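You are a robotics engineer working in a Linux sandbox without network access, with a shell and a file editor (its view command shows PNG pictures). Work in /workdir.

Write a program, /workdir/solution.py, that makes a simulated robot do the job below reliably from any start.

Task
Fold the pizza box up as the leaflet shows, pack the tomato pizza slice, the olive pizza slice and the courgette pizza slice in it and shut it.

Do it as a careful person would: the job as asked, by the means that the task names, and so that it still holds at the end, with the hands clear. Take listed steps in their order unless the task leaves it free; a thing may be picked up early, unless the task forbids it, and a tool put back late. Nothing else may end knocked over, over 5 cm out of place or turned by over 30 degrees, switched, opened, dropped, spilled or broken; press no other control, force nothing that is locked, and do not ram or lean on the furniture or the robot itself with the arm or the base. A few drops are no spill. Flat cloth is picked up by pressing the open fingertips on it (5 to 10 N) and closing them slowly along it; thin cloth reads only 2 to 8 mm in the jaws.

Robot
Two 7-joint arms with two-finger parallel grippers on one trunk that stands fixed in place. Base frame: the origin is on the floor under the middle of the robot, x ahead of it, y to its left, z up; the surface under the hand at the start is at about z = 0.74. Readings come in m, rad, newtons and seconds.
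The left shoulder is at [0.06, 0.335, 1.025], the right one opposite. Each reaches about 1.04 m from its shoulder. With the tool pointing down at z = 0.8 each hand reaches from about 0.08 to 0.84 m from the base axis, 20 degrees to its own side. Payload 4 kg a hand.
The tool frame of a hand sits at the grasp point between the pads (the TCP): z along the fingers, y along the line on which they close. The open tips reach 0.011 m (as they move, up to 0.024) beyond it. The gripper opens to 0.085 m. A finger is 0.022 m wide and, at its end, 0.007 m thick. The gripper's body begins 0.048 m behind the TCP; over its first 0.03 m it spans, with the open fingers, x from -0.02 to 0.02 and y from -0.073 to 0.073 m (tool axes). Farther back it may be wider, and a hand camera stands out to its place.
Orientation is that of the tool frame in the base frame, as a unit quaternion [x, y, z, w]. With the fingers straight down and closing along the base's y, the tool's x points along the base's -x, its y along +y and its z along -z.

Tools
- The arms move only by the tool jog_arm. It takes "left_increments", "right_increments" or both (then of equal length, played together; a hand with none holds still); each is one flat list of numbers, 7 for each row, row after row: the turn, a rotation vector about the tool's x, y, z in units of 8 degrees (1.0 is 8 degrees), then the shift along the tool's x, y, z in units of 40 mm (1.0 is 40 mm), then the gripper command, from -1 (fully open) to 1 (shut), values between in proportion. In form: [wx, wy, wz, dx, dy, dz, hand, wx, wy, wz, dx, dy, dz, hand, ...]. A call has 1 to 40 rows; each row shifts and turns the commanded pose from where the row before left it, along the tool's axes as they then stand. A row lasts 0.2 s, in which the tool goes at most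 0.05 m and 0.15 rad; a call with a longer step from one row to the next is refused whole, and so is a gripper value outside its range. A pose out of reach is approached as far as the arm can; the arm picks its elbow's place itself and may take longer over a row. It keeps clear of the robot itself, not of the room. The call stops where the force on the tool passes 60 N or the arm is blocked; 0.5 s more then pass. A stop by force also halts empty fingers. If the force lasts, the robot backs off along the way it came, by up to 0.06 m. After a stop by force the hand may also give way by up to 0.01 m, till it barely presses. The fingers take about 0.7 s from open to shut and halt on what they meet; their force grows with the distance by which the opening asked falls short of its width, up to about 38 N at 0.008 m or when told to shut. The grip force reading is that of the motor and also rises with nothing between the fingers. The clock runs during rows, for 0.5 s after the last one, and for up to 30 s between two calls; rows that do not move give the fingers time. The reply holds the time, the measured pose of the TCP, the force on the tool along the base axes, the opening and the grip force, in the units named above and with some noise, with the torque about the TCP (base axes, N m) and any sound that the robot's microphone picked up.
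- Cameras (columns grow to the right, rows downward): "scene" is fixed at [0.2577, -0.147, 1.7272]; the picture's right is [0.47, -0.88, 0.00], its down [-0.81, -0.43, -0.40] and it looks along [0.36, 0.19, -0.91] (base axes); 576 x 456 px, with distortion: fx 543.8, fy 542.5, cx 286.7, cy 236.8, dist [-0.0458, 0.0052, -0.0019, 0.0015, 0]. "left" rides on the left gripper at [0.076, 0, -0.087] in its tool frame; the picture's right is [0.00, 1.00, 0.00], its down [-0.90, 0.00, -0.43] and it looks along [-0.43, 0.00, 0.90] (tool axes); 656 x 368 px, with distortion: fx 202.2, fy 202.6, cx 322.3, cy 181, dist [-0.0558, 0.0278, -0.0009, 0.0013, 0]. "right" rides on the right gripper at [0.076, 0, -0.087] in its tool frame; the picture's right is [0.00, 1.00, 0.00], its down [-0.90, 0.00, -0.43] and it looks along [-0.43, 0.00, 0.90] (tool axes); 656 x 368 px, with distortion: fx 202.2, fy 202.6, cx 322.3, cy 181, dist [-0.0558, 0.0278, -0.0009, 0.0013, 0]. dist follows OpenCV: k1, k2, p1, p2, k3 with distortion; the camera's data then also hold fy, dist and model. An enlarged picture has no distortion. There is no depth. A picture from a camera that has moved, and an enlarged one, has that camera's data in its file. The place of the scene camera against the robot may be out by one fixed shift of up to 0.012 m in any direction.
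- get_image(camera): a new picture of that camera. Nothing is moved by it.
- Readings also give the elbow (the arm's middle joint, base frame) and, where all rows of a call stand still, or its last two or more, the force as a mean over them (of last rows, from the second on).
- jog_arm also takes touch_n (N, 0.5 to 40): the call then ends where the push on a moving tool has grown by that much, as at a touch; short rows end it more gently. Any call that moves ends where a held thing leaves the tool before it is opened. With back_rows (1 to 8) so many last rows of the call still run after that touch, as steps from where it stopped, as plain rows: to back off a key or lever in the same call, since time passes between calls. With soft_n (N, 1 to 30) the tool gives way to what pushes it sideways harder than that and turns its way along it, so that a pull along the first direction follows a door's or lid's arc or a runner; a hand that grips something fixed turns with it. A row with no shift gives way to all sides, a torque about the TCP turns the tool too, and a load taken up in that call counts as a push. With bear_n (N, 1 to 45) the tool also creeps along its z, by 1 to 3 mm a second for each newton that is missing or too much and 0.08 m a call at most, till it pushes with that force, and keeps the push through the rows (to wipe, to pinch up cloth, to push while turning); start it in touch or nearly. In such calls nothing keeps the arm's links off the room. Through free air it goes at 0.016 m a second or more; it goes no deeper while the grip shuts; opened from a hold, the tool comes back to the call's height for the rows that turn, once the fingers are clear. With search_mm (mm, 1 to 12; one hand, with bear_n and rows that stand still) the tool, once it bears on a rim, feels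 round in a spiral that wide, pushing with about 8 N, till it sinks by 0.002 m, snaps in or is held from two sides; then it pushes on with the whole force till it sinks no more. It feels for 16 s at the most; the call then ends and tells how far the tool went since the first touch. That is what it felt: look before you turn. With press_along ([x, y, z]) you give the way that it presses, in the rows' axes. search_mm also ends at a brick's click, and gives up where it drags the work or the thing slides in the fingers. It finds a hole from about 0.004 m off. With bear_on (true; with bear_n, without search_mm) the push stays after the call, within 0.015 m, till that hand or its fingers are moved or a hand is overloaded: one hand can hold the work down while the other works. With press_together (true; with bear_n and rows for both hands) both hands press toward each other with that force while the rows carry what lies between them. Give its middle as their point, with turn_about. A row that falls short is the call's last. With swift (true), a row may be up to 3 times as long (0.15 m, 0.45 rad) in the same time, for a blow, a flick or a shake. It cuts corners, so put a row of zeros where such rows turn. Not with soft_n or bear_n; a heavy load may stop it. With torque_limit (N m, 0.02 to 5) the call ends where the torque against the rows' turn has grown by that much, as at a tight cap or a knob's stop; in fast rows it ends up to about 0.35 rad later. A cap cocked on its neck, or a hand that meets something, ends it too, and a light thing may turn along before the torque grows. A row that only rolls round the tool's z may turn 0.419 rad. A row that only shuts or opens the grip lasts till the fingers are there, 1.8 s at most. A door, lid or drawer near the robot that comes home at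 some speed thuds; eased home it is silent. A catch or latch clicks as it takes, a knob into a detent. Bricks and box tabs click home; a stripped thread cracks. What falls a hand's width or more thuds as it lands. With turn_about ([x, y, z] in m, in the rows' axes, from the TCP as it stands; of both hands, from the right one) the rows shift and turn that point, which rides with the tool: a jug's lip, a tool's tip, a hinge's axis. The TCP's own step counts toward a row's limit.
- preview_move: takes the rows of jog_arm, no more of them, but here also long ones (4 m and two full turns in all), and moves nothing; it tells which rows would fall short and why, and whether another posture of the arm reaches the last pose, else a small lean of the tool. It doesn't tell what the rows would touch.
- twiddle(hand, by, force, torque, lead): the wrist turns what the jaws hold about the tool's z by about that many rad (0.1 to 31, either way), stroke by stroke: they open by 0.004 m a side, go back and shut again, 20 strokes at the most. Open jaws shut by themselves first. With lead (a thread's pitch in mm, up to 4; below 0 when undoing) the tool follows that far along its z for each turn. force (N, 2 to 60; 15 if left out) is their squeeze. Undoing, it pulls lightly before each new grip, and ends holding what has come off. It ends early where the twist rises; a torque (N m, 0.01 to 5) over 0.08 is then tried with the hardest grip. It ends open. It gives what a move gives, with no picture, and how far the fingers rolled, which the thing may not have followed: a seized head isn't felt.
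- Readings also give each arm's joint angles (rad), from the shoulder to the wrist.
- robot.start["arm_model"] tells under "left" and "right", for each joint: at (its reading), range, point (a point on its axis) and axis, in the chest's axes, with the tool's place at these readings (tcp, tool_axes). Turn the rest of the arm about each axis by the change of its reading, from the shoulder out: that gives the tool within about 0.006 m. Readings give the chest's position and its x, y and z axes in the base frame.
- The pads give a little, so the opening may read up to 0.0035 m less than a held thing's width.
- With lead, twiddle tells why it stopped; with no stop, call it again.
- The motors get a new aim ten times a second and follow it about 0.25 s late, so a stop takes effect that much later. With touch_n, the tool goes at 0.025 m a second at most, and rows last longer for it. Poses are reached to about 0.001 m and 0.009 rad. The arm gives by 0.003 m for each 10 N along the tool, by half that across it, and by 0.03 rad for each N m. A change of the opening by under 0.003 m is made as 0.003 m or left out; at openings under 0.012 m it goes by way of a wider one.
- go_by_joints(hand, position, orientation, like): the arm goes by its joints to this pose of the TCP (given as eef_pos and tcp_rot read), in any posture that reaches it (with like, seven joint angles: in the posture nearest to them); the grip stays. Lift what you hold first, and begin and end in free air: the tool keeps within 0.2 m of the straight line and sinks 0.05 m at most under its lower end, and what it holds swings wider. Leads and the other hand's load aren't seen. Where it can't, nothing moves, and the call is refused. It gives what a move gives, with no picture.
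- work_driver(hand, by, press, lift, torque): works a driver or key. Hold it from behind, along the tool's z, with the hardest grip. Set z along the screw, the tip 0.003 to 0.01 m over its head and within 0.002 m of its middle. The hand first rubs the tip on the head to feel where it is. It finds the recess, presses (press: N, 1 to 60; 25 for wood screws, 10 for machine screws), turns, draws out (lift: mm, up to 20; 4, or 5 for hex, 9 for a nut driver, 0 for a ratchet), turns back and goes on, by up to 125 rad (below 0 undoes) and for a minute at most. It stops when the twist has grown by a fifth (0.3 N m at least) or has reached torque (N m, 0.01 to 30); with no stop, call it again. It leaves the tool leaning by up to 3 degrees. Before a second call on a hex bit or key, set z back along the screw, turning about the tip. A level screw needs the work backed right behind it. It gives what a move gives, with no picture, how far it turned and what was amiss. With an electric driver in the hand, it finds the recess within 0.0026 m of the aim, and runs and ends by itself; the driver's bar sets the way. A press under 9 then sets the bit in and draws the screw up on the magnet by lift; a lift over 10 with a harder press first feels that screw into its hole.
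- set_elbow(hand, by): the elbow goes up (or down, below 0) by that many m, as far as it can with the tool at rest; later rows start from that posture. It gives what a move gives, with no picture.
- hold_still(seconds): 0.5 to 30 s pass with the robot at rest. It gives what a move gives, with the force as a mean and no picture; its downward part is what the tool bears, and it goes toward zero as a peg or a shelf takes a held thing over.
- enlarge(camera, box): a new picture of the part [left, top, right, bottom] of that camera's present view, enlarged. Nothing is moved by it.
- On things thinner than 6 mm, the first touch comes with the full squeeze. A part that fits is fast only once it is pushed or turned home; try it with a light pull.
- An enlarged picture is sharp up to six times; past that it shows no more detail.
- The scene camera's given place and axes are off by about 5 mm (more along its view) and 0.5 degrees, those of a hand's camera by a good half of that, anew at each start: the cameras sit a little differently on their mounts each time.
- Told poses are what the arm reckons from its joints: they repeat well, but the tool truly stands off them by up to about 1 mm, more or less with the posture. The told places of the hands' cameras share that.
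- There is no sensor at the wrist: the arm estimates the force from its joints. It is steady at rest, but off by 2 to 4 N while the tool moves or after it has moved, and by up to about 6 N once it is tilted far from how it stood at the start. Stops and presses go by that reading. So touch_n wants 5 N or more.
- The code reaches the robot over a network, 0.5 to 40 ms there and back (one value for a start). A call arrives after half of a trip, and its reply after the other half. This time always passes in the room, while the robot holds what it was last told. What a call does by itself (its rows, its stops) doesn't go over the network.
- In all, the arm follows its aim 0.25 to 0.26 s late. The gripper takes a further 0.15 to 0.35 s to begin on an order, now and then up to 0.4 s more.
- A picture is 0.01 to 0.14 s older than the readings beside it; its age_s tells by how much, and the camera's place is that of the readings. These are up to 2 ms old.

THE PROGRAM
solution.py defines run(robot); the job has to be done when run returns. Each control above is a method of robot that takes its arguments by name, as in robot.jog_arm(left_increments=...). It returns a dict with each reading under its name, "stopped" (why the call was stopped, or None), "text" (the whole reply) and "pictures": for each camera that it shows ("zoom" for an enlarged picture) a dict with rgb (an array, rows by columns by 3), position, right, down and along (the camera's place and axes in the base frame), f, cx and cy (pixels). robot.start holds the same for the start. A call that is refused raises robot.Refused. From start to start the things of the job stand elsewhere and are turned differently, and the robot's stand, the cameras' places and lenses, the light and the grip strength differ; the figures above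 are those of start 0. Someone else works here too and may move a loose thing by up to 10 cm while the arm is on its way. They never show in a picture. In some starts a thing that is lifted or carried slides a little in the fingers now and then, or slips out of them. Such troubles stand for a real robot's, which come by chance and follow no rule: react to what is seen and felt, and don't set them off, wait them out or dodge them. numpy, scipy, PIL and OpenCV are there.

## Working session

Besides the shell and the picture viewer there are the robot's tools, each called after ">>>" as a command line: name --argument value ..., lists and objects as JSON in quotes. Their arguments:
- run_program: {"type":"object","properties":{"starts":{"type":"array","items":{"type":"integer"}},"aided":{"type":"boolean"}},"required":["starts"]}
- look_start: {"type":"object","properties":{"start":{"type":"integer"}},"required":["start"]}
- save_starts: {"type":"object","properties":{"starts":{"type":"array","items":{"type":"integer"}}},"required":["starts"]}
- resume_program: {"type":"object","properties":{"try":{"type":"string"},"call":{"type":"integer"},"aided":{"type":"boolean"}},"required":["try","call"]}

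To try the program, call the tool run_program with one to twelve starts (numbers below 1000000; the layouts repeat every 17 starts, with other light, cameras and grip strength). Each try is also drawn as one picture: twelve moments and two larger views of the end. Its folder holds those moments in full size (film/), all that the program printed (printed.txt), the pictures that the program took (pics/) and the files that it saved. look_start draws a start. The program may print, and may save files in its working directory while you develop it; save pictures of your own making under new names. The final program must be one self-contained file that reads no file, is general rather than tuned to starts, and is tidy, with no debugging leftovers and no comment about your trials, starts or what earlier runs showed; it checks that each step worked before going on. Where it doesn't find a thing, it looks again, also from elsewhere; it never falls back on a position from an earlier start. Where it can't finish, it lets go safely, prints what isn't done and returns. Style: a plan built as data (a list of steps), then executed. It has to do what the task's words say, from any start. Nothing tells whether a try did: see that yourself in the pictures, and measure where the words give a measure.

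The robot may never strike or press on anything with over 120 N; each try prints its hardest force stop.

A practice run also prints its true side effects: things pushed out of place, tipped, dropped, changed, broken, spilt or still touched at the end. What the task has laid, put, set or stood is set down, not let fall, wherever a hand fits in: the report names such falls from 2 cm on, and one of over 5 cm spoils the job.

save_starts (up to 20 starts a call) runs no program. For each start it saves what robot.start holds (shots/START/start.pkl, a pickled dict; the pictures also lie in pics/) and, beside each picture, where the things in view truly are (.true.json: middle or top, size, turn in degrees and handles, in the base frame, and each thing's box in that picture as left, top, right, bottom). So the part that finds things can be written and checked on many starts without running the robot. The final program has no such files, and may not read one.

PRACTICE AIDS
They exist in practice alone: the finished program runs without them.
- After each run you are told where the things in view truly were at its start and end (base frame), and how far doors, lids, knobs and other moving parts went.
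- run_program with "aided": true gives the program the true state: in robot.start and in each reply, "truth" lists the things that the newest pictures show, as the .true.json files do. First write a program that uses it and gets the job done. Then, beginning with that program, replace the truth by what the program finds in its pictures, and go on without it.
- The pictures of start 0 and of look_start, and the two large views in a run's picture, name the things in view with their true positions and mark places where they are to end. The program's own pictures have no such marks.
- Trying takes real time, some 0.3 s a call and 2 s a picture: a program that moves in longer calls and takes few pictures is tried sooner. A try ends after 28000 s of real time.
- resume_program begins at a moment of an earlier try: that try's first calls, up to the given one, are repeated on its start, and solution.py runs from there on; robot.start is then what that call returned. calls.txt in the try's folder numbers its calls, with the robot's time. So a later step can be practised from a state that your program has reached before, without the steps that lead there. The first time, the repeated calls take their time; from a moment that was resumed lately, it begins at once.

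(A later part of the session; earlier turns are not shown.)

View /tmp/a.png

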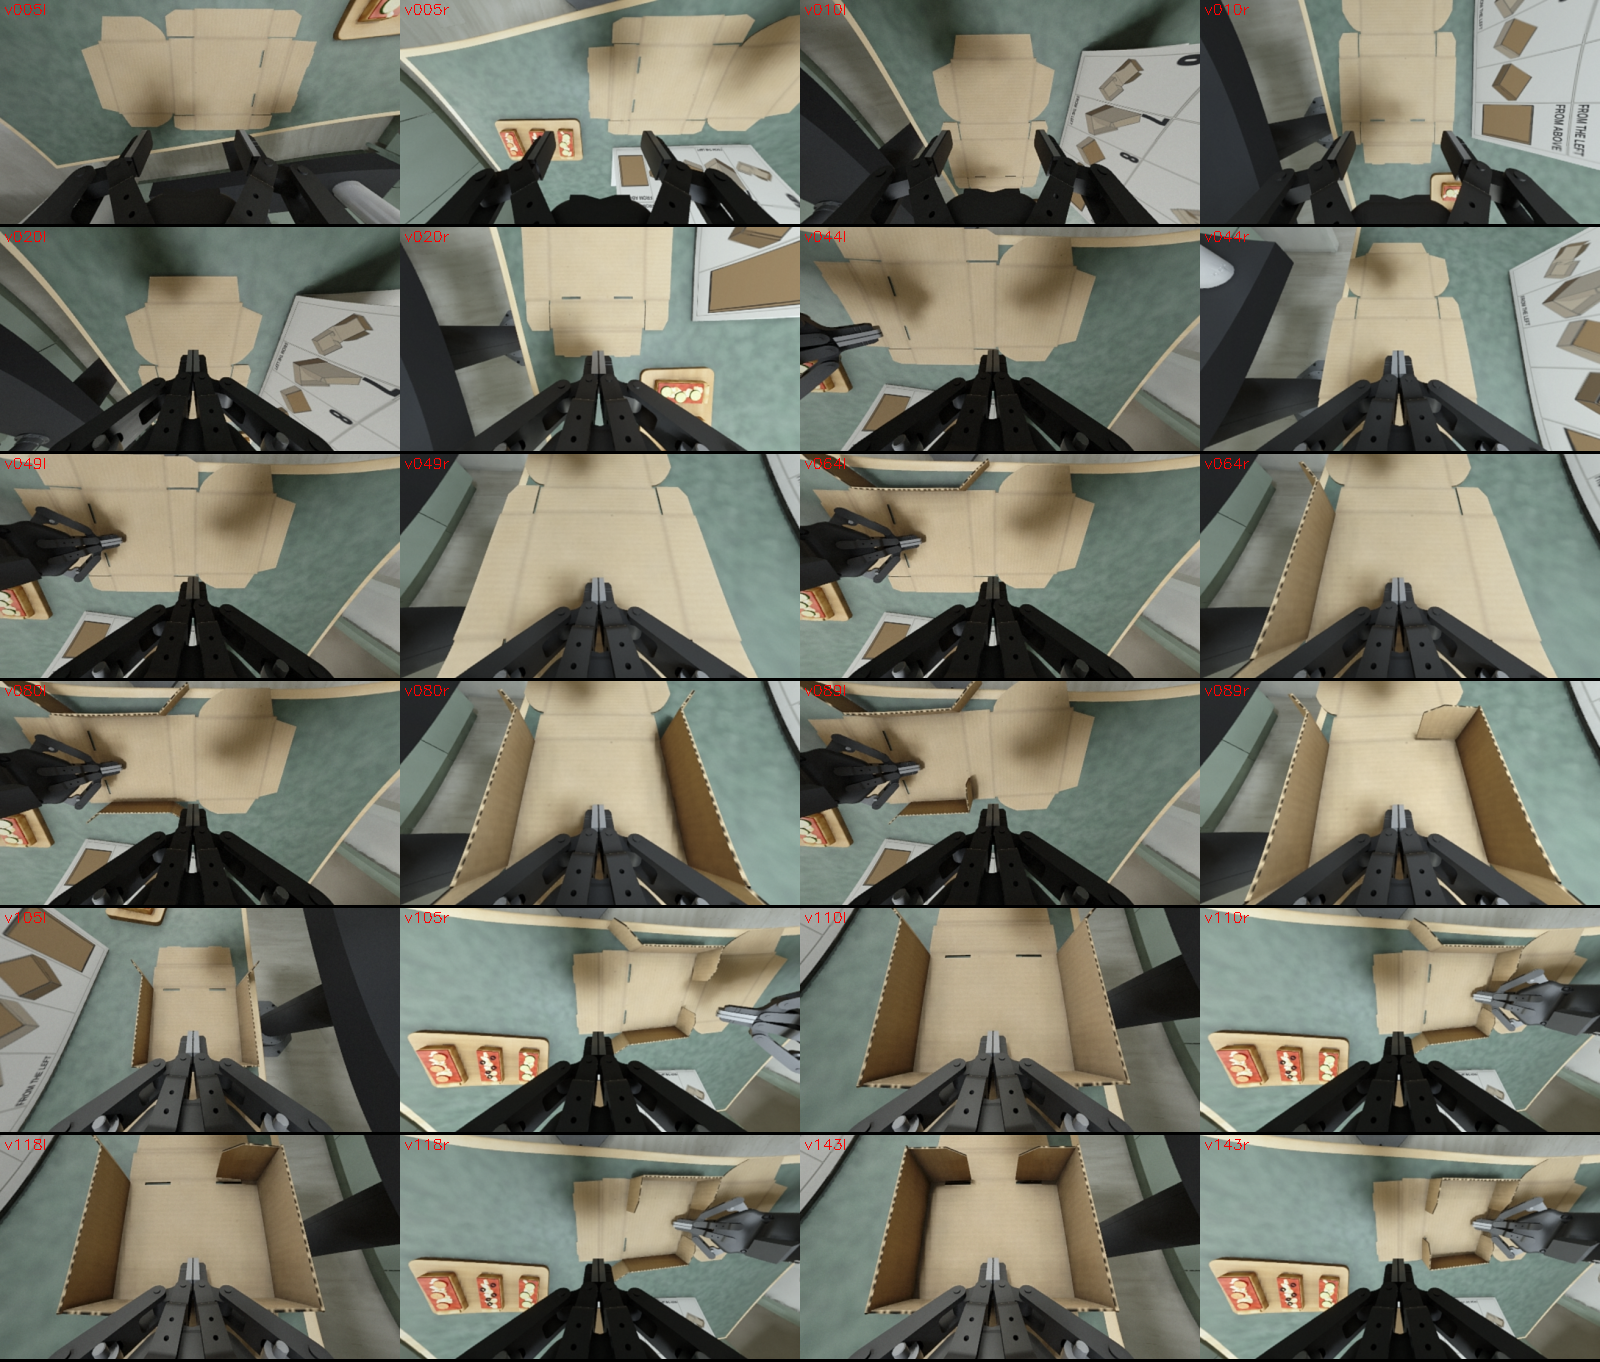

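```bash
cd /workdir; ls src dev; wc -l src/*
```

```text
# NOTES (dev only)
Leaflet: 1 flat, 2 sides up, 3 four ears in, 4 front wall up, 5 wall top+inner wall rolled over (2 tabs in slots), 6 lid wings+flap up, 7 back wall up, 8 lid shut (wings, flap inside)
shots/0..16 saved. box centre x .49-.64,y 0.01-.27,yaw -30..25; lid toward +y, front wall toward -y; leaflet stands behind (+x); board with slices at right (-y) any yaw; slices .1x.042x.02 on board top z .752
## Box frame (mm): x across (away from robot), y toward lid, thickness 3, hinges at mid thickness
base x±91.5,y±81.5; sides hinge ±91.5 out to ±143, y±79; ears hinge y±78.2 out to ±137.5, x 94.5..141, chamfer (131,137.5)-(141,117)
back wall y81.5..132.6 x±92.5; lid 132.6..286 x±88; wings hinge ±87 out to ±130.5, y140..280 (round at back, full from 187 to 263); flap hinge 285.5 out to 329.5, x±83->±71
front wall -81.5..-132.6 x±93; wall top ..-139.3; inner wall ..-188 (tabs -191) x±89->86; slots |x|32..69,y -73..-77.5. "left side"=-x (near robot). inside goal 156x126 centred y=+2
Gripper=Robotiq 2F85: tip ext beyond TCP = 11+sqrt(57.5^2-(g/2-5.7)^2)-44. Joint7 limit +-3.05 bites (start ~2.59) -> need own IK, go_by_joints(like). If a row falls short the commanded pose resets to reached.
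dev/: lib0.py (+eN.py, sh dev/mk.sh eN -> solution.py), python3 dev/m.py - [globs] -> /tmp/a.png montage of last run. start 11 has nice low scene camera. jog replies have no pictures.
dev/kin.py FK accurate to 0.5mm. Reach pointing down ~730mm from shoulder (60,+-335). Measured TCP includes deflection (contact = pose error; ~2.5N/mm along tool, 1.5 across). closed tip touches table at TCP z=764.0
sh dev/lg.sh prints log.txt of last run (print is redirected). Lifting a flat panel by friction on its edge with 3N fails (only 1.5deg).
dev:
build.py
e1.py
e10.py
e11.py
e12.py
e13.py
e14.py
e15.py
e16.py
e17.py
e18.py
e19.py
e2.py
e20.py
e21.py
e22.py
e23.py
e24.py
e25.py
e26.py
e27.py
e28.py
e29.py
e3.py
e30.py
e31.py
e32.py
e33.py
e34.py
e35.py
e4.py
e5.py
e6.py
e7.py
e8.py
e9.py
kin.py
l.py
lg.sh
lib0.py
m.py
mk.sh
ortho.py
ortho_raw.png
prim.py
v.py

src:
a_geom.py
b_rig.py
c1_map.py
d_steps.py
z_dev.py
  192 src/a_geom.py
  256 src/b_rig.py
  142 src/c1_map.py
  599 src/d_steps.py
  167 src/z_dev.py
 1356 total
```

```bash
cd /workdir; cat src/a_geom.py src/b_rig.py
```

```text
"""Folds a pizza box from its flat blank, packs three pizza slices in it and shuts it.

Lengths are in mm and angles in degrees, except joint angles. The box frame has its origin on the
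table under the middle of the box's base, with y toward the lid, x across the box (from its near
side to its far side, as the robot sees it) and z up.
"""
from typing import Callable, NamedTuple

import cv2
import numpy as np
from scipy.spatial.transform import Rotation

X, Y, Z = np.eye(3)
TABLE = 740.0
HANDS = ('left', 'right')


class Halt(Exception):
    """The present step cannot go on as planned."""


# ---------------------------------------------------------------- geometry

def turn(axis, angle):
    return cv2.Rodrigues(np.radians(angle) * np.asarray(axis, float))[0]


def sincos(angle):
    return np.sin(np.radians(angle)), np.cos(np.radians(angle))


def wrapped(angle, period=360):
    return (angle + period / 2) % period - period / 2


def arc(first, last, step):
    """Evenly spaced values from first to last, at most a step apart."""
    return np.linspace(first, last, int(np.ceil(abs(last - first) / step)) + 1)


# ---------------------------------------------------------------- the box

CARD = 3.0
SLICE_LENGTH, SLICE_WIDTH = 100, 42
SIDES = {'near': -1, 'far': 1}
ENDS = {'front': -1, 'back': 1}


class Panel(NamedTuple):
    """A piece of the flat blank. It folds about a crease through `hinge`, square to `out`."""
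    parent: str
    hinge: tuple
    out: tuple
    outline: list


def mirrored(half):
    return half + [(-x, y) for x, y in reversed(half)]


def cut_blank():
    panels = {
        'base': Panel('', (0, 0), (0, 1), mirrored([(91.5, -81.5), (91.5, 81.5)])),
        'front wall': Panel('base', (0, -81.5), (0, -1), mirrored([(93, -132.6), (93, -81.5)])),
        'wall top': Panel('front wall', (0, -132.6), (0, -1), mirrored([(89, -139.3), (89, -132.6)])),
        'inner wall': Panel('wall top', (0, -139.3), (0, -1), mirrored([(86, -188), (89, -139.3)])),
        'back wall': Panel('base', (0, 81.5), (0, 1), mirrored([(92.5, 81.5), (92.5, 132.6)])),
        'lid': Panel('back wall', (0, 132.6), (0, 1), mirrored([(88, 132.6), (88, 285.5)])),
        'flap': Panel('lid', (0, 285.5), (0, 1), mirrored([(83, 285.5), (71, 329.5)])),
    }
    wall = [(91.5, -79), (143, -79), (143, 79), (91.5, 79)]
    ear = [(94.5, 78.2), (141, 78.2), (141, 117), (131, 137.5), (94.5, 137.5)]
    wing = [(87, 138.9), (97, 141.3), (106.3, 146.6), (118, 161.3), (130.5, 185.6), (130.2, 263.3), (87, 280)]
    for side, sx in SIDES.items():
        panels[f'{side} side'] = Panel('base', (sx * 91.5, 0), (sx, 0), [(sx * x, y) for x, y in wall])
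        panels[f'{side} wing'] = Panel('lid', (sx * 87, 0), (sx, 0), [(sx * x, y) for x, y in wing])
        for end, sy in ENDS.items():
            panels[f'{side} {end} ear'] = Panel(f'{side} side', (0, sy * 78.2), (0, sy),
                                                [(sx * x, sy * y) for x, y in ear])
    return panels


PANELS = cut_blank()


class Box:
    """What is known of the box: where it lies and how far each panel is folded."""

    def __init__(self):
        self.origin = np.array([0, 0, TABLE])
        self.yaw = 0.0
        self.angle = dict.fromkeys(PANELS, 0.0)

    @property
    def axes(self):
        return turn(Z, self.yaw)

    def to_world(self, points):
        return np.asarray(points, float) @ self.axes.T + self.origin

    def from_world(self, points):
        return (np.asarray(points, float) - self.origin) @ self.axes

    def varied(self, shift=(0, 0), yaw=0.0, angles=None):
        other = Box()
        other.origin, other.yaw = self.origin + np.r_[shift, 0], self.yaw + yaw
        other.angle = {**self.angle, **(angles or {})}
        return other

    def frames(self):
        """For each panel, the turn and the shift that take its points in the flat blank to the base frame."""
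        frames = {'': (self.axes, self.origin)}
        for name, panel in PANELS.items():
            rot, shift = frames[panel.parent]
            hinge = np.array([*panel.hinge, CARD / 2])
            folded = rot @ turn((panel.out[1], -panel.out[0], 0), self.angle[name])
            frames[name] = (folded, rot @ hinge + shift - folded @ hinge)
        return frames

    def outlines(self):
        frames = self.frames()
        return {name: np.array([(x, y, CARD / 2) for x, y in panel.outline]) @ frames[name][0].T + frames[name][1]
                for name, panel in PANELS.items()}


# ---------------------------------------------------------------- the hands

FULL_GAP = 85.0
PAD_HALF_WIDTH = 11.0
TIP_THICKNESS = 7.0
SHUT_FINGERS = np.array([(sx * PAD_HALF_WIDTH, sy * np.interp(up, [0, 10, 30, 50], [7, 13, 14, 30]), -up)
                         for up in range(0, 51, 2) for sx in (1, -1) for sy in (1, -1)])


class Pose(NamedTuple):
    """A place of the TCP, the tool's axes and the gripper's opening."""
    tcp: np.ndarray
    rot: np.ndarray
    gap: float = 0.0

    def moved(self, shift):
        return self._replace(tcp=self.tcp + shift)

    def raised(self, height):
        return self.moved(Z * height)

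    def backed(self, distance):
        return self.moved(-self.rot[:, 2] * distance)

    def opened(self, gap):
        return self._replace(gap=gap)

    @property
    def tip(self):
        return self.tcp + self.rot[:, 2] * finger_length(self.gap)


def tool(spin, lean_x=0, lean_y=0):
    """Fingers down, spun about z and then leaned. At spin 0 the camera is on the -x side."""
    return turn(X, lean_x) @ turn(Y, lean_y) @ turn(Z, spin) @ np.diag([-1.0, 1.0, -1.0])


def finger_length(gap):
    """How far the fingertips stand out beyond the TCP; the fingers swing on a linkage."""
    return np.sqrt(57.5 ** 2 - (gap / 2 - 5.7) ** 2) - 33


def tip_at(point, rot, gap=0.0):
    """The pose with the middle of the fingertips at a point."""
    return Pose(np.asarray(point, float) - rot[:, 2] * finger_length(gap), rot, gap)


def to_edge(rot, way):
    """From the middle of the fingertips to the one of their two narrow edges that faces a way."""
    return rot[:, 0] * PAD_HALF_WIDTH * np.sign(rot[:, 0] @ way)


def edge_at(point, rot, way, gap=0.0):
    """The pose with the fingertips' narrow edge that faces a way at a point."""
    return tip_at(np.asarray(point, float) - to_edge(rot, way), rot, gap)


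def pad_at(point, rot, way, gap):
    """The pose with the pad's tip of the finger that lies toward a way at a point."""
    return tip_at(np.asarray(point, float) - rot[:, 1] * gap / 2 * np.sign(rot[:, 1] @ way), rot, gap)


def resting_on(point, rot):
    """The pose in which the shut fingertips just touch a level surface, centred over a point of it."""
    return tip_at(np.asarray(point, float) - Z * (SHUT_FINGERS @ rot[2]).min(), rot)


# ---------------------------------------------------------------- moving the arms

class Arm:
    """Kinematics and stiffness of one arm, in the base frame."""

    JOINT_GIVE = np.diag([1.12, 1.1, 0.88, 1.07, 4.1, 3.1, 3.1])  # mrad for each N m
    WRIST_GIVE = 0.29  # mm for each N along the tool
    SWIVELS = (-1.3, -1.0, -0.75, -0.5, -0.25, 0.0)
    FREE_JOINTS = [0, 1, 3, 4, 5, 6]

    def __init__(self, start, hand):
        model = start['arm_model'][hand]
        chest, place = np.array(start['chest axes']).T, np.array(start['chest position'])
        self.home = np.array(model['at'])
        self.low, self.high = np.array(model['range']).T
        self.points = (np.array(model['point']) @ chest.T + place) * 1000
        self.axes = np.array(model['axis']) @ chest.T
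        self.axes /= np.linalg.norm(self.axes, axis=1, keepdims=True)
        self.tcp = (chest @ model['tcp'] + place) * 1000
        self.rot = chest @ np.array(model['tool_axes']).T
        self.shoulder = self.points[1]

    def forward(self, joints):
        """The TCP, the tool's axes, and a point and the direction of each joint's axis."""
        rot, shift, points, axes = np.eye(3), np.zeros(3), [], []
        for point, axis, change in zip(self.points, self.axes, np.degrees(joints - self.home)):
            points.append(rot @ point + shift)
            axes.append(rot @ axis)
            rot = rot @ turn(axis, change)
            shift = points[-1] - rot @ point
        return rot @ self.tcp + shift, rot @ self.rot, np.array(points), np.array(axes)

    def inverse(self, joints, pose):
        """Joint angles for a pose, found from the given ones with the elbow's swivel kept; or None."""
        joints = joints.copy()
        for _ in range(25):
            tcp, rot, points, axes = self.forward(joints)
            error = np.r_[pose.tcp - tcp, 300 * cv2.Rodrigues(pose.rot @ rot.T)[0].ravel()]
            if np.linalg.norm(error) < 0.5:
                return joints
            jac = np.vstack([np.cross(axes, tcp - points).T, 300 * axes.T])[:, self.FREE_JOINTS]
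            change = np.linalg.solve(jac.T @ jac + 60 * np.eye(6), jac.T @ error)
            joints[self.FREE_JOINTS] += change * min(1, 0.4 / np.abs(change).max())
        return None

    def follow(self, swivel, poses):
        """The joint angles at a run of poses, with the elbow up and the wrist not flipped; or None."""
        joints = self.home.copy()
        joints[2] = swivel
        _, rot, _, axes = self.forward(joints)
        spin = rot.T @ poses[0].rot
        joints[6] += np.arctan2(spin[1, 0] - spin[0, 1], spin[0, 0] + spin[1, 1]) * (axes[6] @ rot[:, 2])
        path = []
        for pose in poses:
            joints = self.inverse(joints, pose)
            if joints is None:
                return None
            if not path:
                joints[6] = wrapped(joints[6], 2 * np.pi)
            path.append(joints)

    def posture(self, poses):
        """How much joint travel the best posture leaves at all the poses, and that posture at the first."""
        best = (-np.inf, None)
        for swivel in self.SWIVELS:
            path = self.follow(swivel, poses)
            if path is not None:
                room = min((path - self.low).min(), (self.high - path).min(), path[:, 5].min(), 0.5)
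                score = room - 0.1 * abs(swivel + 0.6)
                if score > best[0]:
                    best = (score, path[0])
        return best

    def give(self, joints):
        """The matrix that turns a force on the fingertips (N) into the shift of the TCP."""
        tcp, rot, points, axes = self.forward(joints)
        at_tcp = np.cross(axes, tcp - points).T / 1000
        at_tip = np.cross(axes, tcp + rot[:, 2] * finger_length(0) - points).T / 1000
        return at_tcp @ self.JOINT_GIVE @ at_tip.T + self.WRIST_GIVE * np.outer(rot[:, 2], rot[:, 2])


class Hold(NamedTuple):
    """A hand that pins the box down: the spot (box frame), and its aim and give (base frame)."""
    hand: str
    spot: tuple
    aim: Pose
    give: np.ndarray


class Rig:
    """Moves the hands through poses that are given in the box frame."""

    MOST_GIVE = 28.0  # a hand that lags its aim by much more counts as blocked

    def __init__(self, robot, box):
        self.robot, self.box, self.reading = robot, box, robot.start
        self.arms = {hand: Arm(robot.start, hand) for hand in HANDS}
        self.aim = {hand: self.sensed(hand) for hand in HANDS}
        self.hold = None
        self.clicks = 0

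    def to_world(self, pose):
        return Pose(self.box.to_world(pose.tcp), self.box.axes @ pose.rot, pose.gap)

    def from_world(self, pose):
        return Pose(self.box.from_world(pose.tcp), self.box.axes.T @ pose.rot, pose.gap)

    def sensed(self, hand):
        """The measured pose in the base frame."""
        return Pose(np.array(self.reading[f'{hand}_eef_pos']) * 1000,
                    Rotation.from_quat(self.reading[f'{hand}_tcp_rot']).as_matrix(),
                    float(np.clip(self.reading[f'{hand}_opening'] * 1000, 0, FULL_GAP)))

    def pose(self, hand):
        return self.from_world(self.sensed(hand))

    def aimed(self, hand):
        return self.from_world(self.aim[hand])

    def lag(self, hand):
        """How far the hand is pushed off its aim."""
        return self.pose(hand).tcp - self.aimed(hand).tcp

    def squeeze(self, hand):
        return self.reading[f'{hand}_finger_force']

    def give(self, hand):
        give = self.arms[hand].give(np.array(self.reading[f'{hand}_joint angles']))
        return self.box.axes.T @ give @ self.box.axes

    def lean_for(self, hand, point):
        """The lean toward its shoulder that a hand needs to reach a point with some travel to spare."""
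        distance = np.linalg.norm((self.box.to_world(point) - self.arms[hand].shoulder)[:2])
        return float(np.degrees(np.arcsin(np.clip((distance - 700) / 324, 0, 0.5))))

    def call(self, control, **arguments):
        try:
            self.reading = getattr(self.robot, control)(**arguments)
        except self.robot.Refused as refusal:
            self.resync()
            raise Halt(f'{control} was refused: {refusal}') from None
        self.clicks += str(self.reading.get('heard')).count('click')
        if self.reading['stopped']:
            self.resync()
            raise Halt(f'the arm stopped: {self.reading["stopped"]}')

    def resync(self):
        """After a stop, the robot aims at where its hands are."""
        self.aim = {hand: self.sensed(hand).opened(self.aim[hand].gap) for hand in HANDS}
        self.hold = None

    def offset(self, hand, pose):
        """The shift (base frame) and the turn (tool frame, rad) from a hand's aim to a pose."""
        aim = self.aim[hand]
        return pose.tcp - aim.tcp, Rotation.from_matrix(aim.rot.T @ pose.rot).as_rotvec()

    def rows(self, hand, pose, count):
        shift, spin = (part / count for part in self.offset(hand, pose))
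        rot, rows = self.aim[hand].rot, []
        for _ in range(count):
            rows.append([*np.degrees(spin) / 8, *rot.T @ shift / 40, 1 - 2 * pose.gap / FULL_GAP])
            rot = rot @ cv2.Rodrigues(spin)[0]
        self.aim[hand] = pose
        return rows

    def play(self, ways, step=35, swing=0.14, brace=None):
        """Moves each hand through its list of poses, in step with the other.

        A row goes at most `step` and turns at most `swing` (rad). With `brace`, the holding hand
        gets ready, as the move goes on, to bear that sideways force without creeping.
        """
        rows = {hand: [] for hand in ways}
        for index in range(max(map(len, ways.values()))):
            poses = {hand: self.to_world(way[min(index, len(way) - 1)]) for hand, way in ways.items()}
            sizes = [np.linalg.norm(self.offset(hand, pose), axis=1) / (step, swing) for hand, pose in poses.items()]
            count = max(1, int(np.ceil(np.max(sizes))))
            for hand, pose in poses.items():
                rows[hand] += self.rows(hand, pose, count)
        total = len(next(iter(rows.values())))
        if brace is not None:
            hand, _, aim, give = self.hold
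            rows[hand] = self.rows(hand, aim.moved(-give @ self.box.axes @ brace), total)
        for way in rows.values():
            way.append([0] * 6 + way[-1][6:])
        for first in range(0, total + 1, 40):
            self.call('jog_arm', **{f'{hand}_increments': [float(x) for row in way[first:first + 40] for x in row]
                                    for hand, way in rows.items()})
        for hand in ways:
            if np.linalg.norm(self.lag(hand)) > 8 and np.linalg.norm(self.reading[f'{hand}_ft_force']) < 4:
                self.aim[hand] = self.sensed(hand).opened(self.aim[hand].gap)
                raise Halt(f'the {hand} arm fell short')

    def move(self, hand, *poses, **options):
        self.play({hand: poses}, **options)

    def grip(self, hand, gap):
        self.move(hand, self.aimed(hand).opened(gap))

    def wait(self, seconds):
        self.call('hold_still', seconds=seconds)

    def posture(self, hand, poses):
        return self.arms[hand].posture([self.to_world(pose) for pose in poses])

    def approach(self, hand, pose, *later):
        """Goes through free air to a pose, in a posture that also suits the later poses."""
        _, joints = self.posture(hand, (pose, *later))
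        if joints is None:
            raise Halt(f'the work is out of the {hand} arm\'s reach')
        goal = self.to_world(pose)
        self.call('go_by_joints', hand=hand, position=list(goal.tcp / 1000),
                  orientation=list(Rotation.from_matrix(goal.rot).as_quat()), like=list(joints))
        self.aim[hand] = goal.opened(self.aim[hand].gap)
        if abs(self.aim[hand].gap - pose.gap) > 1:
            self.grip(hand, pose.gap)

    def pressed(self, hand, pose, force):
        """The aim at which a hand that touches at a pose presses straight down with a force."""
        sink = self.give(hand)[:, 2]
        return pose.moved(-sink * min(force, self.MOST_GIVE / np.linalg.norm(sink)))

    def pin(self, hand, spot, rot, force):
        """Pins the box down at a spot, from a pose above it."""
        touch = resting_on(spot, rot)
        self.move(hand, touch.raised(12), touch.raised(1))
        self.move(hand, self.pressed(hand, touch, force), step=6)
        give = self.box.axes @ self.give(hand) @ self.box.axes.T
        self.hold = Hold(hand, spot, self.aim[hand], give)

    def lift_off(self, hand, height):
        """Eases a pressing hand's force off where it stands, then lifts it."""
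        rest = self.aimed(hand)._replace(tcp=self.pose(hand).tcp)
        self.move(hand, rest.raised(4), step=8)
        self.move(hand, rest.raised(height))
        if self.hold and self.hold.hand == hand:
            self.hold = None

    def let_go(self):
        """Draws both hands back along their fingers and up, clear of everything on the table."""
        for hand in HANDS:
            for _ in range(2):
                pose = self.pose(hand)._replace(gap=self.aim[hand].gap)
                if pose.tip[2] >= 95:
                    break
                try:
                    if self.squeeze(hand) > 1 and self.sensed(hand).gap > 3:
                        pose = pose.opened(min(self.sensed(hand).gap + 14, FULL_GAP))
                        self.move(hand, pose)
                    back = pose.backed(min((110 - pose.tip[2]) / -pose.rot[2, 2], 200))
                    self.move(hand, back, step=20)
                except Halt:
                    continue
        self.hold = None
```

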